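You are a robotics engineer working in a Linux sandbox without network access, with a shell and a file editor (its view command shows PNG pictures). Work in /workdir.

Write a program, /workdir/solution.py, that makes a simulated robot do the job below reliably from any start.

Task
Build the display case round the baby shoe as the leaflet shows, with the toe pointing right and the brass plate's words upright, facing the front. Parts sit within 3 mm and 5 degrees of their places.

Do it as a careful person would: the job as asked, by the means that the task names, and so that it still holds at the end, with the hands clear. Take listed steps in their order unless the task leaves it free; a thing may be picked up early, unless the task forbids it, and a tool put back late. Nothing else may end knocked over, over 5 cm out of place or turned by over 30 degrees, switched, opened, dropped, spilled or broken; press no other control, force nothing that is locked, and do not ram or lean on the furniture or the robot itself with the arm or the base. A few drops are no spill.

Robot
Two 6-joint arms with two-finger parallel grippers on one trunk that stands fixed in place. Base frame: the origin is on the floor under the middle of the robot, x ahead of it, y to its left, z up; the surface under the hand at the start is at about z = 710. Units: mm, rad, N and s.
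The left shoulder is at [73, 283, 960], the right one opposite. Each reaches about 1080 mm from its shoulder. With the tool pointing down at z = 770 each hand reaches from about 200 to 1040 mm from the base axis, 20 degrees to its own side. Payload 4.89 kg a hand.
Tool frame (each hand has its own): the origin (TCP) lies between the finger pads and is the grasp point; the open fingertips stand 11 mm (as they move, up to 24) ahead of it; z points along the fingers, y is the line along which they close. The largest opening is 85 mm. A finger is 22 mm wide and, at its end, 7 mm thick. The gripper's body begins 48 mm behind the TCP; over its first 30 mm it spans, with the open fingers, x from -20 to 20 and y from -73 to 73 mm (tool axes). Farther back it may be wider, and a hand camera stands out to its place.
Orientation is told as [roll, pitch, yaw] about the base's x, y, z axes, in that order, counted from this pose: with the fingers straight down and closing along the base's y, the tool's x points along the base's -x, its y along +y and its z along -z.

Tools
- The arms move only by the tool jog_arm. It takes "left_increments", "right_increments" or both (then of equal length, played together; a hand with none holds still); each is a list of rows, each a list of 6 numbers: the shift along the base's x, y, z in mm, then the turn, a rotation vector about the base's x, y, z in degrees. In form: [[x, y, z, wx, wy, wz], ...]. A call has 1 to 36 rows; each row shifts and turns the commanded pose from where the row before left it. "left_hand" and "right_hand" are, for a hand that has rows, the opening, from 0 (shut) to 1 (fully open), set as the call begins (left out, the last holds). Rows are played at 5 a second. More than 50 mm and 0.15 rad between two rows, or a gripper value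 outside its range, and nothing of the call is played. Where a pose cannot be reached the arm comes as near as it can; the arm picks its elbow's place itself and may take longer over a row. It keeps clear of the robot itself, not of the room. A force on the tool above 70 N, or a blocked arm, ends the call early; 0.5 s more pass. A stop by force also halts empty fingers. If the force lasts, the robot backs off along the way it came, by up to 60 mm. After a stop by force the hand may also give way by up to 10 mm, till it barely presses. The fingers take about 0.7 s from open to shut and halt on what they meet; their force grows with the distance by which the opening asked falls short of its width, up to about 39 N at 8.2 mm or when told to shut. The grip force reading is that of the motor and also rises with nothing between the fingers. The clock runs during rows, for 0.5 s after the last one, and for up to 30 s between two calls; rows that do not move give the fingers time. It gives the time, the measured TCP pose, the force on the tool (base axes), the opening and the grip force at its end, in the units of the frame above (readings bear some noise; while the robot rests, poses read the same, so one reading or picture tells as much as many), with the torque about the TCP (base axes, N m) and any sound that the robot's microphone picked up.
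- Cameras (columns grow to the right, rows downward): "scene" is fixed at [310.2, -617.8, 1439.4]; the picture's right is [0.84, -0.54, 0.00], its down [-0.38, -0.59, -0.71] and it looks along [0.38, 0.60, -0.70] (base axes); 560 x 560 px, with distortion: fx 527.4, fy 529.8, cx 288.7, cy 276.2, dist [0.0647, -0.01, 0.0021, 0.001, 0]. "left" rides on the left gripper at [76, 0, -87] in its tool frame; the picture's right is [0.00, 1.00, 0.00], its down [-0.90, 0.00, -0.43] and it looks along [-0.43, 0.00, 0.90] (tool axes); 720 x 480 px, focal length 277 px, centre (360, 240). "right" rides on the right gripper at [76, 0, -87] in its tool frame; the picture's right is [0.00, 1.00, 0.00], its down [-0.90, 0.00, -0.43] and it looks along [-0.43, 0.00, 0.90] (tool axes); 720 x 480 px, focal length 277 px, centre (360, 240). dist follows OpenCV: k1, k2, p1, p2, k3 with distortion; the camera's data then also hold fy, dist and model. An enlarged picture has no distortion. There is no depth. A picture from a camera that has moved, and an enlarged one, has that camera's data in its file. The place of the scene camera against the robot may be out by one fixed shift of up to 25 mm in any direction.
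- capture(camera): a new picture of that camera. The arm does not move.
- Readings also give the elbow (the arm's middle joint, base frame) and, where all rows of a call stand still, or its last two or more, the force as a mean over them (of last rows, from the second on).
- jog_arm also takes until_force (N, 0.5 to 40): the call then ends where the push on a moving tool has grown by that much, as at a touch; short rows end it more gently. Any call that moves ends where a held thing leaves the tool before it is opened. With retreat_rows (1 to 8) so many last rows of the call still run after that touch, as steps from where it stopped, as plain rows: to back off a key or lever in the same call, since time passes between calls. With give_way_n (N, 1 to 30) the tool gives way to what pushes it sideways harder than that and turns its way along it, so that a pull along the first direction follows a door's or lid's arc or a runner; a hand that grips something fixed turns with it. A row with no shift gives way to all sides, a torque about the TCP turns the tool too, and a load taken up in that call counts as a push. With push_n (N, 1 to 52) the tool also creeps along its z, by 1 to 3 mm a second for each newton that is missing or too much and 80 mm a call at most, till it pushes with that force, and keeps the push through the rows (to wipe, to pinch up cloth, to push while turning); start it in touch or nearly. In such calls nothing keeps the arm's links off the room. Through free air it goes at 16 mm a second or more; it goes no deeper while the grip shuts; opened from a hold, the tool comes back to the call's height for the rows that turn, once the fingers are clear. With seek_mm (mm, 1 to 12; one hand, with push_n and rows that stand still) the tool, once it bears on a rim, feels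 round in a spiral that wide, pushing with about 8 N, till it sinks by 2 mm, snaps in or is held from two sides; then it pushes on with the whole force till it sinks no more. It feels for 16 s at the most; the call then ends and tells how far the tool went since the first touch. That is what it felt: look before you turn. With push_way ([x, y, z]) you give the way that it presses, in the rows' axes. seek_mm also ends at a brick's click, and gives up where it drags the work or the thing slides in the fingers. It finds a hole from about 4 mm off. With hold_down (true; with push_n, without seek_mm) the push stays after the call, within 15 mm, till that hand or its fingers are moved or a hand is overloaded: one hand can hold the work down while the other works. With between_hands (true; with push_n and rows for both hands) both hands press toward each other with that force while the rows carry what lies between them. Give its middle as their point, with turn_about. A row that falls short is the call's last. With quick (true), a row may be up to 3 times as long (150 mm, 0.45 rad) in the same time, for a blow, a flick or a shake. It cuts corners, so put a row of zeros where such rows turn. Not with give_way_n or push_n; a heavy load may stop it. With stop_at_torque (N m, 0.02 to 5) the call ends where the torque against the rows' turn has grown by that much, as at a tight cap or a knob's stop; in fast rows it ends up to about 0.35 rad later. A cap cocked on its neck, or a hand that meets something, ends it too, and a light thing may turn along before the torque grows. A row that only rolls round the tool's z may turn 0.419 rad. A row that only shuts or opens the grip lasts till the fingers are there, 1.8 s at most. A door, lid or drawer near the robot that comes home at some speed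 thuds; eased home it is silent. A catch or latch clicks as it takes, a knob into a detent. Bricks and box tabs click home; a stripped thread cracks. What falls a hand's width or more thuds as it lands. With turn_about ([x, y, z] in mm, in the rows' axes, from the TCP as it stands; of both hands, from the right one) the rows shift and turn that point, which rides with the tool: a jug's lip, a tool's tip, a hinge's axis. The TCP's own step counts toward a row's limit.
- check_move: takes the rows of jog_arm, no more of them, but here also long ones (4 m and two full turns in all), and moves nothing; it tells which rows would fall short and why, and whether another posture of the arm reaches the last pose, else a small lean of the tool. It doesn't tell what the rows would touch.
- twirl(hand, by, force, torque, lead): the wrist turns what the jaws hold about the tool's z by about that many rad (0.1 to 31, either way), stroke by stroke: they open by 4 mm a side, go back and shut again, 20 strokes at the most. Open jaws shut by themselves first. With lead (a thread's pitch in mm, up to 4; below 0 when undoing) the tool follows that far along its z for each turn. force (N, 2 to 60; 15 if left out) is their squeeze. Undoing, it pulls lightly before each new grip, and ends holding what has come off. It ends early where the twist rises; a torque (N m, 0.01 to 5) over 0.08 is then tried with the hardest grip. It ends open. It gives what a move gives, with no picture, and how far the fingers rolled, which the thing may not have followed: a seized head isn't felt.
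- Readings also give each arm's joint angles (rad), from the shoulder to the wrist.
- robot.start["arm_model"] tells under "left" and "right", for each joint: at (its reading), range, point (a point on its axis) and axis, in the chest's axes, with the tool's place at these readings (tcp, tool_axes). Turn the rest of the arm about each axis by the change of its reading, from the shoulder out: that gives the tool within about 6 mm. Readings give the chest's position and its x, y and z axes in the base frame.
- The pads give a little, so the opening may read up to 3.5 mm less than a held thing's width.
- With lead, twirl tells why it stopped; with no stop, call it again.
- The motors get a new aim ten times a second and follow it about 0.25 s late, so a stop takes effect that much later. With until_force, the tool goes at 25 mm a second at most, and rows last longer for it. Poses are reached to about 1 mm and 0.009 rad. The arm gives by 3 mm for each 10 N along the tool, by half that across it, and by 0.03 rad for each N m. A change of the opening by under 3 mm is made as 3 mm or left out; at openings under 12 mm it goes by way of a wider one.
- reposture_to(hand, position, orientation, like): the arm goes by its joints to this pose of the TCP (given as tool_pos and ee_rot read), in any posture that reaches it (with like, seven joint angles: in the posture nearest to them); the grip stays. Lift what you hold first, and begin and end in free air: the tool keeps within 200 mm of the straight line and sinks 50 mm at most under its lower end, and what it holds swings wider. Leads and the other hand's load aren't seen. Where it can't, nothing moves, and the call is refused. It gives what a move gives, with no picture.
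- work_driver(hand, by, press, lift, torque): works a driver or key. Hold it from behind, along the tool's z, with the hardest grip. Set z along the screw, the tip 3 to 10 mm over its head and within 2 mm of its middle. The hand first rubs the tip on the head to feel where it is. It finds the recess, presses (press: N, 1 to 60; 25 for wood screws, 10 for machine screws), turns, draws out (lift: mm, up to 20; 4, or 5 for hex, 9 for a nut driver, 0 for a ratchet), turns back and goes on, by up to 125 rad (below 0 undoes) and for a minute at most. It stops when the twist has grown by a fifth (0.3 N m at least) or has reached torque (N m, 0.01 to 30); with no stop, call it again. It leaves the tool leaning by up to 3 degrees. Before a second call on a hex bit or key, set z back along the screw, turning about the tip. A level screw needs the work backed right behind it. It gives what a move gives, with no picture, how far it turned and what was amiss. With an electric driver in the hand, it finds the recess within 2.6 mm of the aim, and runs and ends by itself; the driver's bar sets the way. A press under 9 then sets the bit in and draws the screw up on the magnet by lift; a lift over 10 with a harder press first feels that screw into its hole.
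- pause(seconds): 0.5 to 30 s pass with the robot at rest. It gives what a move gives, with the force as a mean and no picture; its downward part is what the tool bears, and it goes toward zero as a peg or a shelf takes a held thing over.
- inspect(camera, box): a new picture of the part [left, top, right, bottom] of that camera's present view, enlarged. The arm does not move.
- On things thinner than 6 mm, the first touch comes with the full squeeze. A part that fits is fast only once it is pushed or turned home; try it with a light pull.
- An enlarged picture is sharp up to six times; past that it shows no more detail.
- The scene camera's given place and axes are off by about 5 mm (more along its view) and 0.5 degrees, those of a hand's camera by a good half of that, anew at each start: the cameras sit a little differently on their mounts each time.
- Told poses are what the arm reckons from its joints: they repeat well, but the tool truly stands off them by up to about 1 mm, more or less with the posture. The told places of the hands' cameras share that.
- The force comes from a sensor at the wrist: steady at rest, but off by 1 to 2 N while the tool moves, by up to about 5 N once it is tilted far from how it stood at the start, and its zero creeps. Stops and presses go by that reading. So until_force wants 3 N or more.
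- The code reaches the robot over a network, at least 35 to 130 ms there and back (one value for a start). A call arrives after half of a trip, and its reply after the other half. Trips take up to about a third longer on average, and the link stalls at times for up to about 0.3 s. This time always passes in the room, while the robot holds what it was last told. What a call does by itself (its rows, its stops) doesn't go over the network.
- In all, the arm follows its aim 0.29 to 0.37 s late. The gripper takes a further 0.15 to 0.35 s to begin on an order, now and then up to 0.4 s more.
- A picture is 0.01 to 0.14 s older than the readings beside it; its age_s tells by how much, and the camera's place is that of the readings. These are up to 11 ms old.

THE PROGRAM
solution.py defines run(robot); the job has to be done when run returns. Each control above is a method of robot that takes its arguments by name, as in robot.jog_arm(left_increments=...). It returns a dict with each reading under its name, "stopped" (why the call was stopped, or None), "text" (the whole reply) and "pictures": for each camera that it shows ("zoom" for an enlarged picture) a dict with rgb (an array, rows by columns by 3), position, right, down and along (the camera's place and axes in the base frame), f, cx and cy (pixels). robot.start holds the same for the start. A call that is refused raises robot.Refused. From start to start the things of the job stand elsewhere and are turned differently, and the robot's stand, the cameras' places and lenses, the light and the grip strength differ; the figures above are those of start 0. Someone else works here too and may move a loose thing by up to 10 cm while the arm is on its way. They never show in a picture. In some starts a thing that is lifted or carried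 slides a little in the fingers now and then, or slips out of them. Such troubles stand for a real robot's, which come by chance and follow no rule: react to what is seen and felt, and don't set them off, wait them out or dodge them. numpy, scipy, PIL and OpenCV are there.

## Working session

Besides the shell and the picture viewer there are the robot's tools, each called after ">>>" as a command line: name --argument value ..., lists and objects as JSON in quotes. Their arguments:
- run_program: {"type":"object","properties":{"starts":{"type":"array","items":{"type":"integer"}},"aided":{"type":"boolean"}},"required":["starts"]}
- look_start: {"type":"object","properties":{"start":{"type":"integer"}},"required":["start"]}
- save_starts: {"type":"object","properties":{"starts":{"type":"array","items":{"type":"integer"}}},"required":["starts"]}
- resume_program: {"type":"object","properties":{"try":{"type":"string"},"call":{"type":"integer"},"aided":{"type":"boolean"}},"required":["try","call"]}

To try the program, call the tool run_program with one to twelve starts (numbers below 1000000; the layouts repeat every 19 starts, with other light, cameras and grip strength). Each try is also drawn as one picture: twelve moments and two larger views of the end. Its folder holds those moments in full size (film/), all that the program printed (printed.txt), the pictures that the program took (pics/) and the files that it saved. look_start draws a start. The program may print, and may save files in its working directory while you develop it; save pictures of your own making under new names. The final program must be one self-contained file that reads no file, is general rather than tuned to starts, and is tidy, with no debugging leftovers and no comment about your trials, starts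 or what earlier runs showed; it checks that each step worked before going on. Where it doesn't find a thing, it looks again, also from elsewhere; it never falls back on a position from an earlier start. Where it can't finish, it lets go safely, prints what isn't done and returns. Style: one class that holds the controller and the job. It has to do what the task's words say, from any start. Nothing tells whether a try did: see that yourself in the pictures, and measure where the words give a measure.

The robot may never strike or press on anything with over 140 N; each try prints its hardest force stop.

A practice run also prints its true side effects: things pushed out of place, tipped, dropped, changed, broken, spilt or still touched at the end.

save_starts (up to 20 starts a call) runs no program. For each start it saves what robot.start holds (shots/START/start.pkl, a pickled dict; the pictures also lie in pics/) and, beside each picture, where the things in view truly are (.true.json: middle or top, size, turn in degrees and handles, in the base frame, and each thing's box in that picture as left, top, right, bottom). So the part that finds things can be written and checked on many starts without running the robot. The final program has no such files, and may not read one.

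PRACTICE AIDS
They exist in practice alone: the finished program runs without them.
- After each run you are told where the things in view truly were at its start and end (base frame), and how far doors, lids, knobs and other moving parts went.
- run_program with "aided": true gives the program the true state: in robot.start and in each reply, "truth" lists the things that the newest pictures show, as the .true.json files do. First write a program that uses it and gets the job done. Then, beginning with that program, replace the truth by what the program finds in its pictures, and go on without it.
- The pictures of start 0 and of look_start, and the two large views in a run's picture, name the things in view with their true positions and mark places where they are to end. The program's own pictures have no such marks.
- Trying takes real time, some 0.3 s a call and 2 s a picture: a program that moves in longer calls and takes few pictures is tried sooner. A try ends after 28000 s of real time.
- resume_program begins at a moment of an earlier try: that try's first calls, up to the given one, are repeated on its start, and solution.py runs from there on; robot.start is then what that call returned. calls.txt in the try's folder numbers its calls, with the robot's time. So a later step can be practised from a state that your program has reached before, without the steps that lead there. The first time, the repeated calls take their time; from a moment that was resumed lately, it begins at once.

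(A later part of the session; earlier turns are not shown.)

```bash
cd /workdir && cat src/60_build.py; cat dev/mk.sh dev/log.py dev/rs.sh dev/s_rest.py dev/sm.py
```

```text
    # ------------------------------------------------------------ planning

    def room(self, bodies, *apart):
        """The least gap between the bodies and the table or any known thing."""
        obstacles = [(frame(), np.array([solid(3000, 3000, 0, TABLE_HEIGHT)]))]
        obstacles += [(item.pose, item.kind.bounds) for item in self.known(*apart)]
        return min(gap(body, obstacle) for body in bodies for obstacle in obstacles)

    @staticmethod
    def approach_opening(part):
        return part.kind.width + (26 if part.kind.entry == 0 else 14)

    def can_work(self, hand, part, pose, grip):
        """Whether the hand reaches the part at this pose, and also when it lifts it over the others."""
        lifted = shifted(pose @ grip, [0, 0, max(0, self.plinth.pose[2, 3] + POST_HEIGHT + 10 - pose[2, 3])])
        return self.in_reach(hand, pose @ grip) and self.in_reach(hand, raised(lifted, SAFE_HEIGHT))

    def plan(self, part):
        """Chooses the hand, the grip and the part's turn in its seat, by reach and by room for the fingers."""
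        options = []
        for hand, (rank, grip), turn, spin in product(SIDE, part.kind.grips, part.kind.turns, part.kind.turns):
            start, end = part.pose @ frame(yaw=turn), self.plinth.pose @ part.place @ frame(yaw=spin)
            if self.can_work(hand, part, start, grip) and self.can_work(hand, part, end, grip):
                twist = sum(abs(SIDE[hand] * yaw_of(pose @ grip) + 25) for pose in (start, end))
                cost = rank + twist / 100 + 3 * (SIDE[hand] * start[1, 3] < 0)
                options.append((cost, Plan(hand, frame(yaw=turn) @ grip, spin - turn)))
        best, most = None, -np.inf
        for _, plan in sorted(options, key=lambda option: option[0]):
            ends = (part.pose, self.plinth.pose @ part.place @ frame(yaw=plan.spin))
            bodies = [(shifted(pose @ plan.grip, [0, 0, lift]), hand_solids(opening)) for pose in ends
                      for lift, opening in ((0, part.kind.width), (0, self.approach_opening(part)),
                                            (30, self.approach_opening(part)))]
            room = self.room(bodies, part)
            if room > most:
                best, most = plan, room
            if most > 1.5:
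                break
        return best if most > -2 else None

    # ------------------------------------------------------------ picking

    def pick(self, part, plan):
        """Takes the part, looking at it from above and once more from close by."""
        hand, grip = plan.hand, plan.grip
        self.travel(hand, part.pose @ grip)
        self.set_jaws(hand, self.approach_opening(part))
        for slack in (6.0, 3.0):
            if not self.recognise(hand, part, part.pose, slack):
                self.find(part)
                raise RuntimeError("it was not where it had been")
            top = corners_of(part.pose, part.kind.bounds)[:, 2].max()
            if not self.steer(hand, raised(part.pose @ grip, top + 33), pace=5, until_force=6):
                raise RuntimeError("something was in the way above it")
        if not self.steer(hand, part.pose @ grip, pace=3, until_force=5):
            raise RuntimeError("the fingers met something")
        self.set_jaws(hand, 0)
        self.held = SimpleNamespace(part=part, hand=hand, spin=plan.spin, origin=part.pose,
                                    pose=inv(self.read_pose(hand)) @ part.pose)
        if not -6 < self.opening(hand) - part.kind.width < (12 if part.kind.entry == 0 else 2):
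            raise RuntimeError("the jaws did not close on it")
        middle = apply(self.held.pose, apply(grip, [0, 0, -12]))
        self.held.pose = shifted(self.held.pose, [0, -middle[1], 0])

    def carry(self, seat):
        """Carries the held part to just over its seat, as low as the things in between allow."""
        part, hand = self.held.part, self.held.hand
        start, end = self.read_pose(hand), shifted(seat, [0, 0, part.kind.entry + 10]) @ inv(self.held.pose)
        for height in np.arange(max(start[2, 3] + 20, end[2, 3]), 1000, 5):
            path = [raised(start, height), *between(raised(start, height), raised(end, height), 25)]
            bodies = [body for pose in path
                      for body in ((pose, hand_solids(self.opening(hand))), (pose @ self.held.pose, part.kind.bounds))]
            if self.room(bodies, part) > 9:
                break
        if not (self.shift(hand, [0, 0, 20], pace=4) and self.move(hand, path[0], path[-1], pace=25)
                and self.move(hand, end, pace=20)):
            raise RuntimeError("the way to its place was cut short")

    # ------------------------------------------------------------ placing

    def sight_held(self, hand):
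        """A picture of the held part from either hand, with the plinth measured from the same spot."""
        part = self.held.part
        part.pose = self.read_pose(self.held.hand) @ self.held.pose
        view = self.look(hand, corners_of(part.pose, part.kind.bounds, 10))
        if not self.recognise(hand, self.plinth, self.plinth.pose, 3.0):
            raise RuntimeError("the plinth is not where it was")
        return view

    def measure_held(self):
        """Finds how the part sits in the fingers; it may have slid or swung in the plane of the pads.
        A hand's own camera sees a sheet edge on, so the other hand looks at it too, from the side."""
        part, hand = self.held.part, self.held.hand
        sides = []
        if part.kind.width < 5:
            other = OTHER[hand]
            middle = corners_of(self.read_pose(hand) @ self.held.pose, part.kind.bounds).mean(0)
            self.cross(other, self.vantage(other, middle, 390, yaw_of(self.plinth.pose) - SIDE[other] * 55, -50))
            sides.append((self.sight_held(other), self.plinth.pose[:3, 3]))
            self.park(other)
        views = [self.sight_held(hand)]
        views += [view._replace(pose=shifted(view.pose, self.plinth.pose[:3, 3] - seen)) for view, seen in sides]
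        shape, others, pivot = part.kind.pressed, self.screens(part), inv(self.held.pose) @ frame((0, 0, -12))
        loose = 0.05 if part.kind.entry == 0 or part is self.parts[-1] else 0.005
        best = None
        for shift, swing in ((2.5, 0.025), (12, 0.2)):
            spans = {0: (shift, shift / 12), 2: (shift, shift / 12), 4: (swing, swing / 12)}
            spans.update({5: (0.08, 0.02)} if loose > 0.01 else {1: (1.5, 0.5)})
            fit = refine(views, shape, sweep(views, shape, part.pose, pivot, spans, others), pivot,
                         np.array([4, 1, 4, loose, 0.1, loose]), others, part.pose)
            if best is None or fit.support > best.support + 0.04:
                best = fit
        if not self.convincing(views[-1], part, best, others):
            raise RuntimeError("it is not seen in the fingers")
        part.pose, self.held.pose = best.pose, self.held.pose @ inv(part.pose) @ best.pose

    def line_up(self):
        """Gives the held part's seat, once the part is seen to hang over it."""
        part, hand = self.held.part, self.held.hand
        for _ in range(4):
            self.measure_held()
            seat = self.plinth.pose @ part.place @ frame(yaw=self.held.spin)
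            hover = shifted(seat, [0, 0, part.kind.entry + 10])
            miss = delta_of(inv(hover) @ part.pose)
            if norm(miss[:3]) < 4 and norm(miss[3:]) < 0.02:
                return seat
            if not self.guide(hover, 4):
                raise RuntimeError("it met something over its place")
        raise RuntimeError("it does not come to rest in the fingers")

    def guide(self, pose, pace, force=5.0):
        """Brings the held part to a pose, stopping at a touch."""
        return self.steer(self.held.hand, pose @ inv(self.held.pose), self.held.pose[:3, 3], pace=pace, until_force=force)

    def held_miss(self, seat):
        return apply(inv(seat) @ self.read_pose(self.held.hand), self.held.pose[:3, 3])

    def hover_at(self, pose):
        """Brings the held part to a pose in free air, from above, as exactly as the arm can."""
        for _ in range(3):
            if not self.guide(pose, 3):
                return False
            if norm(self.held_miss(pose)[:2]) < 0.45:
                break
            self.shift(self.held.hand, [0, 0, 4], pace=4)
        return True

    def thread_pane(self, seat):
        """Starts a pane in its grooves: one corner first, then against that post, then the other corner."""
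        half = self.held.part.kind.bounds[0, 1, 1]
        side = np.sign(apply(inv(self.held.pose) @ self.mount(self.held.hand), [0, 0, 0])[1])
        lean = frame(roll=-side * np.degrees(2.6 / half)) @ frame((0, -side * half, 0))
        if not self.hover_at(seat @ frame((0, side * (half - 1.5), POST_HEIGHT + 3)) @ lean):
            return False
        hand, outward = self.held.hand, side * seat[:3, 1]
        return (self.shift(hand, [0, 0, -6.5], pace=1, until_force=4)
                and self.shift(hand, 2.8 * outward, pace=1, until_force=4)
                and self.shift(hand, [0, 0, -6], pace=1, until_force=4)
                and self.guide(shifted(seat, [0, 0, POST_HEIGHT - 11]), 1.5))

    def insert(self, seat):
        """Lowers the held part till it is felt to rest; tells whether that was in its seat."""
        hand, entry = self.held.hand, self.held.part.kind.entry
        if entry == POST_HEIGHT:
            entered = self.thread_pane(seat) and self.shift(hand, [0, 0, 5 - self.held_miss(seat)[2]], pace=4, until_force=7)
        else:
            entered = self.hover_at(shifted(seat, [0, 0, entry + 3]))
        if entered:
            self.shift(hand, [0, 0, -3.5 - self.held_miss(seat)[2]], pace=0.8, until_force=5)
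        return self.held_miss(seat)[2] < (1.5 if entry else 4.0)

    def put(self):
        part, hand, spin = self.held.part, self.held.hand, self.held.spin
        self.carry(self.plinth.pose @ part.place @ frame(yaw=spin))
        for _ in range(4):
            seat = self.line_up()
            if self.insert(seat):
                part.pose = seat
                self.let_go()
                return
            self.shift(hand, [0, 0, part.kind.entry + 10 - self.held_miss(seat)[2]], pace=4)
        raise RuntimeError("it does not go into its place")

    def let_go(self):
        part, hand = self.held.part, self.held.hand
        self.set_jaws(hand, self.approach_opening(part))
        self.held = None
        self.shift(hand, [0, 0, 45], pace=8)
        self.cross(hand)

    def in_place(self, part, shift=1.8, turn=3.0):
        """Whether the part, as last seen, is within so many mm and degrees of its place."""
        middle = corners_of(np.eye(4), part.kind.bounds).mean(0)
        misses = [inv(self.plinth.pose @ part.place @ frame(yaw=spin)) @ part.pose for spin in part.kind.turns]
        return any(norm(apply(miss, middle) - middle) < shift and np.degrees(norm(delta_of(miss)[3:])) < turn
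                   for miss in misses)

    def check(self, hand, part):
        """Looks whether the part that was let go sits in its place."""
        middle = corners_of(part.pose, part.kind.bounds).mean(0)
        self.cross(hand, self.vantage(hand, middle, 300, yaw_of(self.plinth.pose) - SIDE[hand] * 35, -15))
        if not (self.recognise(hand, self.plinth, self.plinth.pose, 3.0) and self.recognise(hand, part, part.pose, 3.0)):
            raise RuntimeError("it is not seen in its place")
        part.fitted = self.in_place(part)
        if not part.fitted:
            raise RuntimeError("it sits off its place")

    def install(self, part):
        plan = self.plan(part)
        if plan is None:
            raise RuntimeError("no grip reaches it")
        self.pick(part, plan)
        self.put()
        self.check(plan.hand, part)

    # ------------------------------------------------------------ moving the plinth

    def pull_plinth(self):
        """Draws the plinth nearer by its slot, as far as the hands need to reach all places on it."""
        def all_in_reach(plinth):
            return all(any(self.can_work("left" if part.pose[1, 3] > 0 else "right", part,
                                         shifted(plinth, [5, 0, 0]) @ part.place @ frame(yaw=spin), grip)
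                           for (rank, grip), spin in product(part.kind.grips, part.kind.turns) if rank == 0)
                       for part in self.parts)

        distance = next((d for d in range(0, 200, 10) if all_in_reach(self.plinth.pose @ frame((-d, 0, 0)))), 200)
        if distance == 0:
            return
        hand = min(SIDE, key=lambda h: self.stretch(h, self.plinth.pose @ frame((SLOT_X, 0, 26), -90 * SIDE[h])))
        grip = frame((SLOT_X, 0, 26.5), -90 * SIDE[hand])
        self.travel(hand, self.plinth.pose @ grip)
        self.set_jaws(hand, 26)
        if not self.recognise(hand, self.plinth, self.plinth.pose):
            raise RuntimeError("the plinth is not where it was")
        self.steer(hand, shifted(self.plinth.pose @ grip, [0, 0, 25]), pace=20)
        if not self.steer(hand, self.plinth.pose @ grip, pace=3, until_force=6):
            raise RuntimeError("the fingers met something at the slot")
        self.set_jaws(hand, 0)
        before = self.read_pose(hand)
        self.shift(hand, -distance * self.plinth.pose[:3, 0], pace=5, until_force=35)
        self.set_jaws(hand, 26)
        self.settle_plinth(shifted(self.plinth.pose, (self.read_pose(hand) - before)[:3, 3] * [1, 1, 0]))
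        self.cross(hand)
        if not self.recognise(hand, self.plinth, self.plinth.pose):
            self.find(self.plinth)

    # ------------------------------------------------------------ the whole job

    def recover(self):
        """Empties the hands and lifts them clear."""
        if self.held is not None:
            part, hand = self.held.part, self.held.hand
            self.set_jaws(hand, 0)
            if self.opening(hand) > 1.2:
                raise SystemError("still held")
            part.pose = self.read_pose(hand) @ self.held.pose
            self.let_go()
            self.find(part)
        for hand in SIDE:
            self.cross(hand)

    def persist(self, step, *arguments):
        for attempt in range(ATTEMPTS):
            try:
                if attempt:
                    self.recover()
                return step(*arguments)
            except (RuntimeError, self.robot.Refused) as trouble:
                reason = trouble
        raise RuntimeError(reason)

    def build(self):
        self.persist(self.survey)
        self.persist(self.pull_plinth)
        for part in self.parts:
            self.persist(self.install, part)
        for hand in SIDE:
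            self.park(hand)


def run(robot):
    CaseBuilder(robot).build()
#!/bin/bash
cd /workdir; cat src/*.py > dev/final.py; cat dev/final.py dev/log.py "$@" > solution.py; python -m py_compile solution.py && wc -l dev/final.py


import pickle, traceback, time as _time
from PIL import Image
np.set_printoptions(suppress=True,linewidth=220,precision=2)
_L=open('log.txt','w'); _n=[0]
def L(*a): print(*a,file=_L,flush=True)
def P(p): return '[%.1f %.1f %.1f | y%.1f t%.1f]'%(*p[:3,3],yaw_of(p),tilt_of(p))
def D(p): return delta_of(p)*[1,1,1,57.3,57.3,57.3]
_conv=CaseBuilder.convincing
def conv(self,view,item,fit,others):
    ok=_conv(self,view,item,fit,others); _n[0]+=1; sh=item.kind.shape
    L(f'  #{_n[0]} {"ok " if ok else "BAD"} {item.name} s={fit.support:.2f} n={fit.count} p={paint_match(view,sh,fit.pose,others):.2f}',P(fit.pose), '' if item.pose is None else np.round(D(inv(item.pose)@fit.pose),1))
    pickle.dump((cv2.imencode('.jpg',np.clip(view.image+.5,0,255).astype(np.uint8),[1,97])[1],*view[1:],item.name,fit.pose,item.pose,others,None if self.held is None else self.held.pose),open(f'v{_n[0]:03d}.pkl','wb'))
    return ok
CaseBuilder.convincing=conv
_play=CaseBuilder.play
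def play(self,hand,rows,**o):
    r=_play(self,hand,rows,**o); g=self.reading
    if not r or 'until_force' in o or any('hand' in k for k in o) or 'push_n' in o:
        L(f'    c{_c[0]} t={g["time_s"]:.0f} {hand[0]} d={np.sum(rows,0)[:3]} at',P(self.read_pose(hand)),'F',g[hand+'_contact_force'],'w',g[hand+'_grip_width'],*[f'{k}={v:.2f}' for k,v in o.items() if 'hand' in k],('STOP '+str(g['stopped']).replace('the force on the tool changed by as much as was asked','touch').replace('stopped in ','').split('; the commanded')[0][:130]) if not r else '')
    for k in g:
        if k.startswith(hand+' hand '): L('    KEY',k,g[k])
    if 'sound' in g['text'] or 'heard' in g['text']: L('    SOUND',[l for l in g['text'].split('\n') if 'sound' in l or 'heard' in l])
    return r
CaseBuilder.play=play
def trace(name,fmt=lambda self,a,r:''):
    f=getattr(CaseBuilder,name)
    def g(self,*a,**k):
        L(f'> {name}',*[x.name if hasattr(x,'name') else x for x in a if isinstance(x,(str,SimpleNamespace))],f'c{_c[0]}')
        try: r=f(self,*a,**k)
        except RuntimeError as e: L(f'! {name}: {e}'); raise
        s=fmt(self,a,r)
        if s: L(f'< {name}',s)
        return r
    setattr(CaseBuilder,name,g)
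for n in ('install','find','pull_plinth','line_up','recover','draw_board','return_board','return_plinth'):
    if hasattr(CaseBuilder,n): trace(n)
trace('calibrate',lambda s,a,r:f'{D(s.lens_offset[a[0]])} {P(s.plinth.pose)}')
trace('insert',lambda s,a,r:f'{r} {s.held_miss(a[0])}')
trace('check',lambda s,a,r:f'{a[1].name} {min((D(inv(s.plinth.pose@a[1].place@frame(yaw=t))@a[1].pose) for t in a[1].kind.turns),key=norm)}')
_c=[0]
_inst=CaseBuilder.install
def snapshot(self):
    st={k:v for k,v in vars(self).items() if k not in('robot','reading','lens','plinth','board','parts','held') and not callable(v)}
    pickle.dump(dict(st=st,lens={h:{k:self.lens[h][k] for k in('f','cx','cy')} for h in SIDE},things=[{k:v for k,v in vars(t).items() if k!='kind'} for t in (self.plinth,self.board,*self.parts)],
        start={k:self.robot.start[k] for k in('chest position','arm_model')},call=_c[0]),open(f'state{_c[0]}.pkl','wb'))
def inst(self,part): snapshot(self); return _inst(self,part)
CaseBuilder.install=inst
def revive(robot,blob):
    import base64; S=pickle.loads(base64.b64decode(blob)); b=CaseBuilder.__new__(CaseBuilder); b.robot=Count(robot); b.reading=robot.start
    b.robot.start={**robot.start,**S['start']}; vars(b).update(S['st']); b.lens={h:{**S['lens'][h],'rgb':np.zeros((480,720,3))} for h in SIDE}
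    b.plinth,b.board,b.parts,b.held=make_plinth(),make_board(),make_parts(),None; _c[0]=S['call']
    for t,d in zip((b.plinth,b.board,*b.parts),S['things']): vars(t).update(d)
    return b
_T=[]
def TR(name): return [(t['centre'],t['yaw']+90,t['tilt']) for t in _T if t['name']==name]
class Count:
    def __init__(s,r): s.r=r; s.start=r.start; s.Refused=r.Refused
    def __getattr__(s,n):
        def f(**k):
            _c[0]+=1; r=getattr(s.r,n)(**k)
            if 'truth' in r and r['truth']: _T[:]=r['truth']['things'] if isinstance(r['truth'],dict) else r['truth']
            return r
        return f
_run=run
def run(robot):
    t=_time.time()
    try: _run(Count(robot))
    except Exception: L(traceback.format_exc()); print(traceback.format_exc()[-150:])
    L('real',_time.time()-t)
#!/bin/bash
# rs.sh rundir call snippet : builds solution.py that revives the state and calls body(b)
cd /workdir; { echo; echo "_BLOB='$(base64 -w0 runs/$1/state$2.pkl)'"; cat $3; cat <<'F'
def run(robot):
    t=_time.time()
    try: body(revive(robot,_BLOB))
    except Exception: L(traceback.format_exc()); print(traceback.format_exc()[-150:])
    L('real',_time.time()-t)
F
} > dev/_rs.py; dev/mk.sh dev/_rs.py
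def body(b):
    if not hasattr(b,'table'): b.table={'left':710.6,'right':709.2}
    for part in b.parts:
        if not part.fitted: b.persist(b.install,part)
    for h in SIDE: b.park(h)
"""sm.py run-prefix... : compact summary of logs"""
import sys,glob,re
for pat in sys.argv[1:]:
  for d in sorted(glob.glob(f'/workdir/runs/{pat}*')):
    t=open(d+'/log.txt').read(); out=[]; cur=None
    for l in t.split('\n'):
        if l.startswith('> install'): cur=l[10:]
        if 'BAD' in l: out.append('   '+l.strip()[:75])
        elif l.startswith('! ') and not l.startswith(('! line_up','! check','! insert','! find')): out.append(f'  [{cur}] '+l)
        elif l.startswith('< insert False'): out.append(f'  [{cur}] '+l)
        elif 'STOP' in l and 'touch' not in l: out.append(f'  [{cur}] '+l.strip()[:8]+l[l.index('STOP'):])
        elif 'SOUND' in l or 'KEY' in l: out.append(f'  [{cur}] '+l.strip()[:160])
        elif re.match(r'\w*Error',l): out.append('  '+l)
    ch=[(m[0],[float(x) for x in m[1].split()]) for m in re.findall(r'< check (.*?) \[(.*?)\]',t)]
    w=max(ch,key=lambda c:max(map(abs,c[1]))) if ch else None
    print(d.split('/')[-1],len(ch),'checked; worst',w,re.findall(r'real (\d+)',t)); print('\n'.join(out[:30]))
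```

```bash
cd /workdir && ls runs | tail -30 && python dev/sm.py 017 && ls runs/017_start2 | grep -v '^v[0-9]' | head -40 && cat dev/ov.py
```

```text
002_start0
003_start0
005_start0
006_start0
007_start0
008_start1
008_start3
008_start6
008_start8
009_start12
009_start3
009_start6
009_start8
010_start0
011_start4
012_start0
013_start0
014_start0
015_start0
016_start0
017_start11
017_start2
017_start4
017_start7
017_start11 2 checked; worst ('brass plate', [0.02, -0.1, -0.93, 0.01, 0.09, -0.15]) ['504']
  [brass plate c72] c82 t=13STOP row 7 (right hand): the held thing left the tool
  [brass plate c72] ! install: the way to its place was cut short
  [baby shoe c122] ! install: it sits off its place
  [baby shoe c148] ! install: it sits off its place
  [baby shoe c178] ! install: it sits off its place
  [baby shoe c206] ! install: it sits off its place
  [baby shoe c234] ! install: it sits off its place
  [baby shoe c263] ! install: it sits off its place
  RuntimeError: it sits off its place
017_start2 1 checked; worst ('felt pad', [-0.67, 0.35, 0.96, -0.07, -0.17, -0.26]) ['565']
  [brass plate c74] c85 t=14STOP row 5 (right hand): the held thing left the tool
  [brass plate c74] ! install: the way to its place was cut short
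   #35 BAD brass plate s=0.27 n=114 p=0.60 [596.3 -442.0 718.0 | y-14.7 t0.0] 
   #36 BAD brass plate s=0.39 n=114 p=0.07 [576.1 -442.6 718.0 | y0.5 t0.0] [-
   #37 BAD brass plate s=0.30 n=114 p=0.32 [603.0 -434.7 718.0 | y-177.7 t0.0]
   #38 BAD brass plate s=0.43 n=114 p=0.56 [599.8 -456.6 718.0 | y-179.5 t0.1]
   #39 BAD brass plate s=0.58 n=99 p=0.08 [578.5 -447.7 718.0 | y0.7 t0.1] [-1
   #40 BAD brass plate s=0.27 n=101 p=0.00 [575.9 -495.1 718.0 | y90.7 t0.0] [
   #41 BAD brass plate s=0.29 n=99 p=0.36 [590.8 -438.6 718.0 | y-23.1 t0.0] [
   #42 BAD brass plate s=0.25 n=114 p=0.06 [689.6 -489.8 718.0 | y-89.3 t0.0] 
   #43 BAD brass plate s=0.47 n=116 p=0.12 [919.8 89.3 718.0 | y110.8 t0.0] [3
   #44 BAD brass plate s=0.42 n=115 p=0.12 [935.6 96.1 718.0 | y111.2 t0.0] [3
   #45 BAD brass plate s=0.43 n=117 p=0.04 [903.0 83.1 718.0 | y-69.7 t0.0] [3
   #46 BAD brass plate s=0.46 n=114 p=0.15 [948.0 101.9 718.0 | y112.8 t0.0] [
   #47 BAD brass plate s=0.60 n=114 p=0.06 [924.6 522.9 717.9 | y-178.5 t0.0] 
   #48 BAD brass plate s=0.25 n=114 p=0.44 [751.7 522.0 717.9 | y9.2 t0.0] [14
   #49 BAD brass plate s=0.31 n=114 p=0.59 [603.3 -442.1 718.0 | y-175.0 t0.0]
   #50 BAD brass plate s=0.42 n=114 p=0.55 [606.5 -437.7 718.0 | y-179.4 t0.1]
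   #51 BAD brass plate s=0.39 n=114 p=0.54 [606.6 -448.0 718.0 | y0.9 t0.0] [ 
   #52 BAD brass plate s=0.18 n=99 p=0.57 [590.0 -442.8 718.0 | y31.3 t0.0] [ 
   #53 BAD brass plate s=0.31 n=114 p=0.12 [918.0 86.7 718.0 | y112.2 t0.0] [3
   #54 BAD brass plate s=0.36 n=114 p=0.33 [937.8 99.1 718.0 | y110.8 t0.0] [3
   #55 BAD brass plate s=0.25 n=114 p=0.03 [905.9 81.8 718.0 | y110.9 t0.0] [3
   #56 BAD brass plate s=0.39 n=114 p=0.34 [943.4 101.4 718.0 | y111.1 t0.0] [
   #57 BAD brass plate s=0.37 n=114 p=0.62 [811.9 598.2 717.9 | y88.3 t0.0] [2
   #58 BAD brass plate s=0.36 n=114 p=0.17 [851.2 587.5 717.9 | y-89.5 t0.0] [
   #59 BAD brass plate s=0.36 n=114 p=0.33 [865.0 589.9 717.9 | y-88.2 t0.0] [
   #60 BAD brass plate s=0.32 n=114 p=0.36 [780.4 602.7 717.9 | y3.7 t0.0] [17
   #61 BAD brass plate s=0.40 n=99 p=0.78 [604.9 -442.8 718.0 | y174.7 t0.0] [
   #62 BAD brass plate s=0.57 n=99 p=0.61 [605.5 -454.5 718.0 | y-179.4 t0.2] 
017_start4 10 checked; worst ('baby shoe', [-1.17, 0.81, 0.47, 0.01, -0.01, -0.6]) ['922']
  [baby shoe c102] ! install: it sits off its place
  [baby shoe c131] ! install: it sits off its place
  [back panel c308] < insert False [  0.33   1.51 102.63]
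  [right pane c363] < insert False [ 0.16 -0.24  1.54]
  [left pane c414] c424 t=7STOP row 17 (left hand): the held thing left the tool
  [left pane c414] SOUND ['heard: thud']
  [left pane c414] ! install: the way to its place was cut short
   #124 BAD left pane s=0.51 n=150 p=0.50 [677.1 21.1 718.5 | y5.9 t0.1] [ -66
  [left pane c435] ! install: no grip reaches it
  [left pane c437] ! install: no grip reaches it
  [left pane c439] ! install: no grip reaches it
  [left pane c441] ! install: no grip reaches it
  [left pane c443] ! install: no grip reaches it
  RuntimeError: no grip reaches it
017_start7 9 checked; worst ('long pane', [-1.02, -0.28, 0.53, -0.01, -0.0, -0.02]) ['1795']
   #30 BAD felt pad s=0.47 n=126 p=0.27 [640.3 359.8 718.0 | y5.5 t0.1] [ 2.  
  [felt pad c58] ! install: it was not where it had been
  [felt pad c69] c79 t=13STOP row 6 (left hand): the held thing left the tool
  [felt pad c69] ! install: the way to its place was cut short
  [back panel c308] < insert False [  0.06   1.96 103.6 ]
  [right pane c370] < insert False [-0.18  0.38  1.78]
   #117 BAD right pane s=0.55 n=62 p=0.50 [775.7 29.3 734.1 | y89.3 t0.1] [-0.
  [right pane c370] ! install: it is not seen in its place
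  [right pane c428] < insert False [0.09 0.49 1.92]
   #127 BAD right pane s=0.58 n=59 p=0.50 [774.6 28.9 734.0 | y89.3 t0.1] [-1.
  [right pane c428] ! install: it is not seen in its place
   #134 BAD right pane s=0.52 n=60 p=0.50 [774.4 30.3 733.7 | y89.4 t0.1] [ 0.
  [right pane c479] ! install: it is not seen in its place
  [right pane c511] < insert False [-0.48 -0.01  1.73]
   #144 BAD right pane s=0.61 n=64 p=0.50 [774.8 29.7 734.0 | y89.7 t0.1] [-0.
  [right pane c511] ! install: it is not seen in its place
  [right pane c562] < insert False [-0.03 -0.04  1.54]
  [right pane c562] < insert False [0.31 0.26 1.55]
  [right pane c562] < insert False [-0.93 -0.12  1.67]
   #160 BAD right pane s=0.61 n=64 p=0.50 [774.9 29.1 734.2 | y89.5 t0.1] [-0.
  [right pane c562] ! install: it is not seen in its place
  [right pane c641] < insert False [-0.76 -0.34  1.79]
  [right pane c641] < insert False [-0.49 -0.37  4.51]
   #179 BAD right pane s=0.61 n=64 p=0.50 [774.7 29.2 734.2 | y89.2 t0.1] [-0.
  [right pane c641] ! install: it is not seen in its place
  RuntimeError: it is not seen in its place
calls.txt
film
film.png
log.txt
pics
printed.txt
solution.py
state149.pkl
state212.pkl
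state272.pkl
state334.pkl
state394.pkl
state48.pkl
state74.pkl
"""ov.py rundir n n n ... : overlays"""
from core import *
ITEMS={t.name:t for t in [make_plinth(),make_board(),*make_parts()]}
def ld(run,n):
    jpg,pose,f,c,sc,name,fit,prev,others,held=pickle.load(open(f'{run}/v{int(n):03d}.pkl','rb'))
    return View(cv2.imdecode(jpg,1).astype(np.float32),pose,f,c,sc),name,fit,prev,others,held
if __name__=='__main__':
    import os
    run=sys.argv[1] if '/' in sys.argv[1] else glob.glob(f'/workdir/runs/{sys.argv[1]}')[0]; ims=[]
    for n in sys.argv[2:]:
        v,name,fit,prev,others,held=ld(run,n.rstrip('r'))
        im=draw(v,[] if n.endswith('r') else [(ITEMS[name].kind.shape,fit,others)],1,1.25); cv2.putText(im,f'{n} {name}',(5,20),0,.7,(255,255,0),2); ims.append(im)
    if len(ims)>4: ims=[cv2.resize(i,None,fx=.7,fy=.7,interpolation=cv2.INTER_AREA) for i in ims]
    show(ims,3 if len(ims)>4 else min(2,len(ims)))
```

```bash
cd /workdir && cat dev/core.py && cd dev && python ov.py 017_start2 35r 37r 49r 61r && cp a.png b.png; python ov.py 017_start4 124r 125r 126r 127r; grep -n -B12 -A3 "held thing left" ../runs/017_start{2,4,7,11}/log.txt | cut -c1-260
```

```text
import glob,sys
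sys.path.insert(0,'/workdir/dev')
from util import load, Image, pickle, json
for _f in sorted(glob.glob('/workdir/src/[0-3]*.py')): exec(compile(open(_f).read(),_f,'exec'))
def mkview(pic,X=np.eye(4),screens=()):
    T=np.eye(4); T[:3,:3]=Rotation.from_matrix(np.stack([pic['right'],pic['down'],pic['along']],1)).as_matrix(); T[:3,3]=pic['position']
    return View(cv2.GaussianBlur(pic['rgb'].astype(np.float32),(0,0),0.7),T@X,pic['f'],np.array([pic['cx'],pic['cy']])-0.5,list(screens))
def draw(view,items,scale=2,gain=1.3):
    im=cv2.resize(np.clip(view.image*gain,0,255).astype(np.uint8),None,fx=scale,fy=scale,interpolation=cv2.INTER_CUBIC)
    for it in items:
        shape,pose=it[:2]; others=it[2] if len(it)>2 else ()
        s=visible(view,shape,pose,others); px,_=project(view,apply(pose,shape.points[s]))
        for u,v in (px+0.5)*scale-0.5: cv2.circle(im,(int(round(u*8)),int(round(v*8))),9,(0,255,255),-1,cv2.LINE_AA,3)
    return im
def show(ims,cols,out='/workdir/dev/a.png'):
    h=max(i.shape[0] for i in ims); w=max(i.shape[1] for i in ims)
    M=np.zeros((h*((len(ims)+cols-1)//cols),w*cols,3),np.uint8)
    for k,i in enumerate(ims): M[k//cols*h:k//cols*h+i.shape[0],k%cols*w:k%cols*w+i.shape[1]]=i
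    Image.fromarray(M).save(out)
def fitdims(build,dims,free,views,poses,sig,iters=6,gate=(3,2.5,2,1.5,1.2,1.2)):
    """joint refinement of dimensions and per-view poses"""
    dims=dict(dims); poses=list(poses)
    for g in gate:
        shape=build(**dims); A=[];b=[]
        n=len(free)+6*len(views)
        for k,(v,T) in enumerate(zip(views,poses)):
            seen=visible(v,shape,T); reach=int(2*g)+2
            st,J=edge_profiles(v,shape,T,seen,reach)
            l,m,r=st[:,:-2],st[:,1:-1],st[:,2:]
            off=(np.arange(1,4*reach)+np.clip(.5*(l-r)/np.minimum(l-2*m+r,-1e-9),-.5,.5))/2-reach
            me=((m>=l)&(m>r))*m**2/(m**2+.08**2)*np.exp(-.5*(off/g)**2)
            be=np.arange(len(me)),me.argmax(1); w=me[be]; miss=off[be]
            px=project(v,apply(T,shape.points[seen]))[0]; al=project(v,apply(T,shape.points[seen]+.5*shape.ways[seen]))[0]-px; al/=np.linalg.norm(al,axis=1,keepdims=True); ac=al[:,::-1]*[-1,1]
            row=np.zeros((len(w),n))
            for j,f in enumerate(free):
                d=dict(dims); d[f]+=1e-6; s2=build(**d)
                if len(s2.points)!=len(shape.points): d[f]-=2e-6; s2=build(**d); sg=-1
                else: sg=1
                row[:,j]=sg*((project(v,apply(T,s2.points[seen]))[0]-px)*ac).sum(1)/1e-6
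            row[:,len(free)+6*k:len(free)+6*k+6]=J
            A.append(row*w[:,None]); b.append(miss*w)
        A=np.vstack(A); b=np.concatenate(b)
        N=A.T@A+np.diag(np.r_[[0.3]*len(free),np.tile(1/np.maximum(sig,1e-6)**2,len(views))])
        x=np.linalg.solve(N,A.T@b)
        for j,f in enumerate(free): dims[f]+=x[j]
        poses=[T@nudge(x[len(free)+6*k:len(free)+6*k+6]) for k,T in enumerate(poses)]
    sd=np.sqrt(np.diag(inv(N)))
    print(' '.join(f'{f}={dims[f]:.2f}({sd[j]*.5:.2f})' for j,f in enumerate(free)))
    return dims,poses
def ldview(path):
    pose,f,c,sc=pickle.load(open(path+'.pkl','rb'))
    return View(np.array(Image.open(path+'.png').convert('RGB')).astype(np.float32),pose,f,c,sc)
def truths(i):
    from kin import truth
    D={}
    for j in (i%19,i%19+19):
        for k,v in truth(j).items():
            if len(v)>len(D.get(k,[])): D[k]=[frame([*t['centre'][:2],t['foot_top_z'][0]],t['yaw']+90) for t in v if 'foot_top_z' in t]
    if 'pane board' not in D: D['pane board']=[D['back panel'][0]@frame([-125,-20,-8])]
    return D
RUNS={1:'/workdir/runs/008_start1',3:'/workdir/runs/009_start3',6:'/workdir/runs/009_start6',8:'/workdir/runs/009_start8',12:'/workdir/runs/009_start12'}
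np.set_printoptions(suppress=True,linewidth=200,precision=2)
../runs/017_start2/log.txt-52-> check left felt pad c71
../runs/017_start2/log.txt-53-  #31 ok  plinth s=0.93 n=878 p=0.96 [755.0 -112.2 733.6 | y-7.1 t0.1] [ 0.2 -0.3 -0.3 -0.   0.  -0. ]
../runs/017_start2/log.txt-54-  #32 ok  felt pad s=0.96 n=159 p=0.87 [754.4 -111.8 734.6 | y-7.4 t0.2] [-0.5  0.   0.7 -0.1 -0.1 -0.3]
../runs/017_start2/log.txt-55-< check felt pad [-0.67  0.35  0.96 -0.07 -0.17 -0.26]
../runs/017_start2/log.txt-56-> install brass plate c74
../runs/017_start2/log.txt-57-    c77 t=128 r d=[0. 0. 0.] at [574.2 -443.1 890.5 | y90.4 t0.3] F [-0.5, -0.2, 0.4] w 16.9 right_hand=0.20 
../runs/017_start2/log.txt-58-  #33 ok  brass plate s=1.00 n=88 p=0.50 [574.5 -443.6 718.1 | y0.6 t0.2] [ 0.1 -0.2  0.  -0.  -0.  -0. ]
../runs/017_start2/log.txt-59-    c79 t=134 r d=[   0.15   -0.47 -107.35] at [574.6 -443.4 783.1 | y90.3 t0.3] F [-0.1, -0.4, 0.8] w 16.9 
../runs/017_start2/log.txt-60-  #34 ok  brass plate s=1.00 n=86 p=0.62 [574.4 -444.0 718.0 | y0.9 t0.1] [-0.  -0.3 -0.   0.   0.1  0.3]
../runs/017_start2/log.txt-61-    c81 t=136 r d=[-0.23 -0.51 -0.01] at [573.8 -443.9 782.7 | y91.2 t0.5] F [-0.2, 0.2, 0.8] w 16.9 
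../runs/017_start2/log.txt-62-    c82 t=138 r d=[  0.57  -0.01 -22.17] at [575.3 -443.7 760.2 | y90.9 t0.2] F [-0.4, -0.2, 0.7] w 16.9 
../runs/017_start2/log.txt-63-    c83 t=140 r d=[0. 0. 0.] at [575.2 -443.7 760.2 | y90.9 t0.2] F [-0.8, -0.1, 1.1] w 2.9 right_hand=0.00 
../runs/017_start2/log.txt:64:    c85 t=144 r d=[102.44 341.26  39.56] at [591.9 -387.1 819.8 | y89.4 t0.1] F [-0.3, -0.4, 0.1] w 0.0 STOP row 5 (right hand): the held thing left the tool
../runs/017_start2/log.txt-65-! install: the way to its place was cut short
../runs/017_start2/log.txt-66-> recover c85
../runs/017_start2/log.txt-67-    c86 t=146 r d=[0. 0. 0.] at [591.9 -387.2 819.9 | y89.4 t0.2] F [-0.4, -0.5, 0.3] w 0.0 right_hand=0.00 
--
../runs/017_start4/log.txt-348-> check left right pane c411
../runs/017_start4/log.txt-349-  #120 ok  plinth s=0.87 n=402 p=0.96 [763.3 -40.7 734.7 | y2.0 t0.0] [ 0.4 -0.1  0.2 -0.   0.   0. ]
../runs/017_start4/log.txt-350-  #121 ok  right pane s=0.82 n=60 p=0.50 [765.9 -128.9 734.7 | y92.3 t0.0] [-0.3  0.   0.1  0.   0.   0.4]
../runs/017_start4/log.txt-351-< check right pane [-0.21  0.38 -0.02 -0.02  0.    0.35]
../runs/017_start4/log.txt-352-> install left pane c414
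../runs/017_start4/log.txt-353-    c416 t=754 l d=[0. 0. 0.] at [732.0 321.6 889.8 | y-88.3 t25.0] F [0.3, -0.3, 0.1] w 16.6 left_hand=0.20 
../runs/017_start4/log.txt-354-  #122 ok  left pane s=0.91 n=202 p=0.50 [732.9 317.0 718.6 | y1.9 t0.3] [-0.8  6.   0.1 -0.  -0.1  0. ]
../runs/017_start4/log.txt-355-    c418 t=757 l d=[  0.12   5.22 -39.05] at [732.9 326.9 850.9 | y-88.3 t25.0] F [-0.4, -0.4, 0.7] w 16.6 
../runs/017_start4/log.txt-356-  #123 ok  left pane s=0.89 n=202 p=0.50 [732.5 317.5 718.7 | y1.8 t0.2] [-0.4  0.5  0.   0.   0.2 -0.1]
../runs/017_start4/log.txt-357-    c420 t=758 l d=[-0.87  0.45 -0.13] at [731.5 327.3 851.2 | y-88.3 t25.0] F [0.1, -0.5, 0.4] w 16.6 
../runs/017_start4/log.txt-358-    c421 t=762 l d=[  0.53   0.05 -35.64] at [731.6 327.3 815.3 | y-88.3 t25.0] F [0.0, -0.2, 0.2] w 16.6 
../runs/017_start4/log.txt-359-    c422 t=764 l d=[0. 0. 0.] at [731.5 327.3 815.3 | y-88.3 t25.0] F [0.0, 0.1, 0.3] w 2.9 left_hand=0.00 
../runs/017_start4/log.txt:360:    c424 t=770 l d=[  18.25 -280.6   106.45] at [747.0 78.8 940.9 | y-8.1 t25.0] F [0.1, -0.1, -0.7] w 0.0 STOP row 17 (left hand): the held thing left the tool
../runs/017_start4/log.txt-361-    SOUND ['heard: thud']
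../runs/017_start4/log.txt-362-! install: the way to its place was cut short
../runs/017_start4/log.txt-363-> recover c424
--
../runs/017_start7/log.txt-47-    c65 t=104 l d=[0. 0. 0.] at [639.0 361.6 1043.4 | y0.2 t0.1] F [0.0, 0.1, 0.1] w 85.2 left_hand=1.00 
../runs/017_start7/log.txt-48-  #31 ok  felt pad s=0.93 n=180 p=0.68 [633.5 425.6 717.9 | y5.7 t0.1] [ 1.6 65.9 -0.2 -0.2  0.   0.3]
../runs/017_start7/log.txt-49-! install: it was not where it had been
../runs/017_start7/log.txt-50-> recover c67
../runs/017_start7/log.txt-51-> install felt pad c69
../runs/017_start7/log.txt-52-    c71 t=113 l d=[0. 0. 0.] at [631.4 450.0 890.4 | y95.4 t0.3] F [-0.7, 0.1, 0.6] w 72.4 left_hand=0.85 
../runs/017_start7/log.txt-53-  #32 ok  felt pad s=0.98 n=126 p=0.72 [633.8 425.6 717.9 | y5.6 t0.2] [ 0.3 -0.1 -0.  -0.1 -0.  -0.2]
../runs/017_start7/log.txt-54-    c73 t=119 l d=[   0.04   -0.47 -121.28] at [631.0 450.4 767.6 | y95.4 t0.3] F [-0.5, 0.3, 0.6] w 72.4 
../runs/017_start7/log.txt-55-  #33 ok  felt pad s=0.90 n=126 p=0.82 [634.0 425.5 717.7 | y5.9 t0.3] [ 0.2 -0.1 -0.2 -0.1  0.   0.3]
../runs/017_start7/log.txt-56-    c75 t=121 l d=[ 0.46 -0.85  1.48] at [631.4 448.8 768.6 | y95.9 t0.3] F [-0.1, 0.6, -0.2] w 72.4 
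../runs/017_start7/log.txt-57-    c76 t=124 l d=[  0.06   0.75 -24.07] at [631.5 449.9 744.8 | y95.9 t0.3] F [-0.2, 0.4, 0.3] w 72.4 
../runs/017_start7/log.txt-58-    c77 t=126 l d=[0. 0. 0.] at [631.5 450.0 745.0 | y95.9 t0.3] F [-0.1, 0.2, 0.3] w 58.0 left_hand=0.00 
../runs/017_start7/log.txt:59:    c79 t=131 l d=[ 144.13 -356.8    91.52] at [638.6 431.8 855.7 | y86.3 t0.4] F [-0.6, 0.0, -0.5] w 17.6 STOP row 6 (left hand): the held thing left the tool
../runs/017_start7/log.txt-60-! install: the way to its place was cut short
../runs/017_start7/log.txt-61-> recover c79
../runs/017_start7/log.txt-62-    c80 t=133 l d=[0. 0. 0.] at [638.6 431.8 855.7 | y86.4 t0.5] F [-0.3, 0.9, 0.1] w 0.0 left_hand=0.00 
--
../runs/017_start11/log.txt-53-> check left felt pad c69
../runs/017_start11/log.txt-54-  #33 ok  plinth s=0.96 n=878 p=0.98 [791.0 2.9 733.6 | y-3.1 t0.0] [-0.1 -0.2 -0.1  0.  -0.  -0. ]
../runs/017_start11/log.txt-55-  #34 ok  felt pad s=0.97 n=158 p=0.83 [790.4 3.4 734.4 | y-3.1 t0.2] [-0.8  0.2  0.7 -0.1 -0.1 -0. ]
../runs/017_start11/log.txt-56-< check felt pad [-0.68  0.38  0.77 -0.14 -0.07  0.01]
../runs/017_start11/log.txt-57-> install brass plate c72
../runs/017_start11/log.txt-58-    c75 t=124 r d=[0. 0. 0.] at [616.4 -345.0 889.9 | y91.8 t0.2] F [-0.7, 0.4, 0.6] w 16.9 right_hand=0.20 
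../runs/017_start11/log.txt-59-  #35 ok  brass plate s=1.00 n=88 p=0.53 [617.1 -344.2 717.7 | y1.9 t0.1] [-0.1  0.1  0.  -0.  -0.   0. ]
../runs/017_start11/log.txt-60-    c77 t=130 r d=[   0.62    0.86 -107.19] at [616.4 -344.5 783.0 | y91.8 t0.2] F [-0.1, -0.6, 0.6] w 16.9 
../runs/017_start11/log.txt-61-  #36 ok  brass plate s=1.00 n=115 p=0.52 [617.3 -344.4 717.6 | y1.9 t0.1] [ 0.3 -0.3 -0.  -0.1  0.  -0.1]
../runs/017_start11/log.txt-62-    c79 t=131 r d=[ 0.91  0.16 -0.3 ] at [617.8 -344.3 781.8 | y91.8 t0.2] F [-0.7, 0.0, 0.9] w 16.9 
../runs/017_start11/log.txt-63-    c80 t=134 r d=[ -0.49  -0.04 -21.66] at [617.0 -344.2 761.0 | y91.8 t0.1] F [-0.1, -0.7, 0.7] w 16.9 
../runs/017_start11/log.txt-64-    c81 t=136 r d=[0. 0. 0.] at [617.0 -344.2 761.0 | y91.8 t0.1] F [-0.1, -0.1, 0.6] w 2.9 right_hand=0.00 
../runs/017_start11/log.txt:65:    c82 t=138 r d=[ 0.  0. 20.] at [616.7 -344.2 780.8 | y91.8 t0.2] F [0.2, -0.7, 0.5] w 0.0 STOP row 7 (right hand): the held thing left the tool
../runs/017_start11/log.txt-66-! install: the way to its place was cut short
../runs/017_start11/log.txt-67-> recover c82
../runs/017_start11/log.txt-68-    c83 t=140 r d=[0. 0. 0.] at [616.8 -344.3 780.8 | y91.8 t0.2] F [0.1, -0.8, 0.5] w 0.0 right_hand=0.00 Traceback (most recent call last):
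  File "/workdir/dev/ov.py", line 11, in <module>
    v,name,fit,prev,others,held=ld(run,n.rstrip('r'))
                                ~~^^^^^^^^^^^^^^^^^^^
  File "/workdir/dev/ov.py", line 5, in ld
    jpg,pose,f,c,sc,name,fit,prev,others,held=pickle.load(open(f'{run}/v{int(n):03d}.pkl','rb'))
                                                          ~~~~^^^^^^^^^^^^^^^^^^^^^^^^^^^^^^^^^
FileNotFoundError: [Errno 2] No such file or directory: '/workdir/runs/017_start4/v126.pkl'
```

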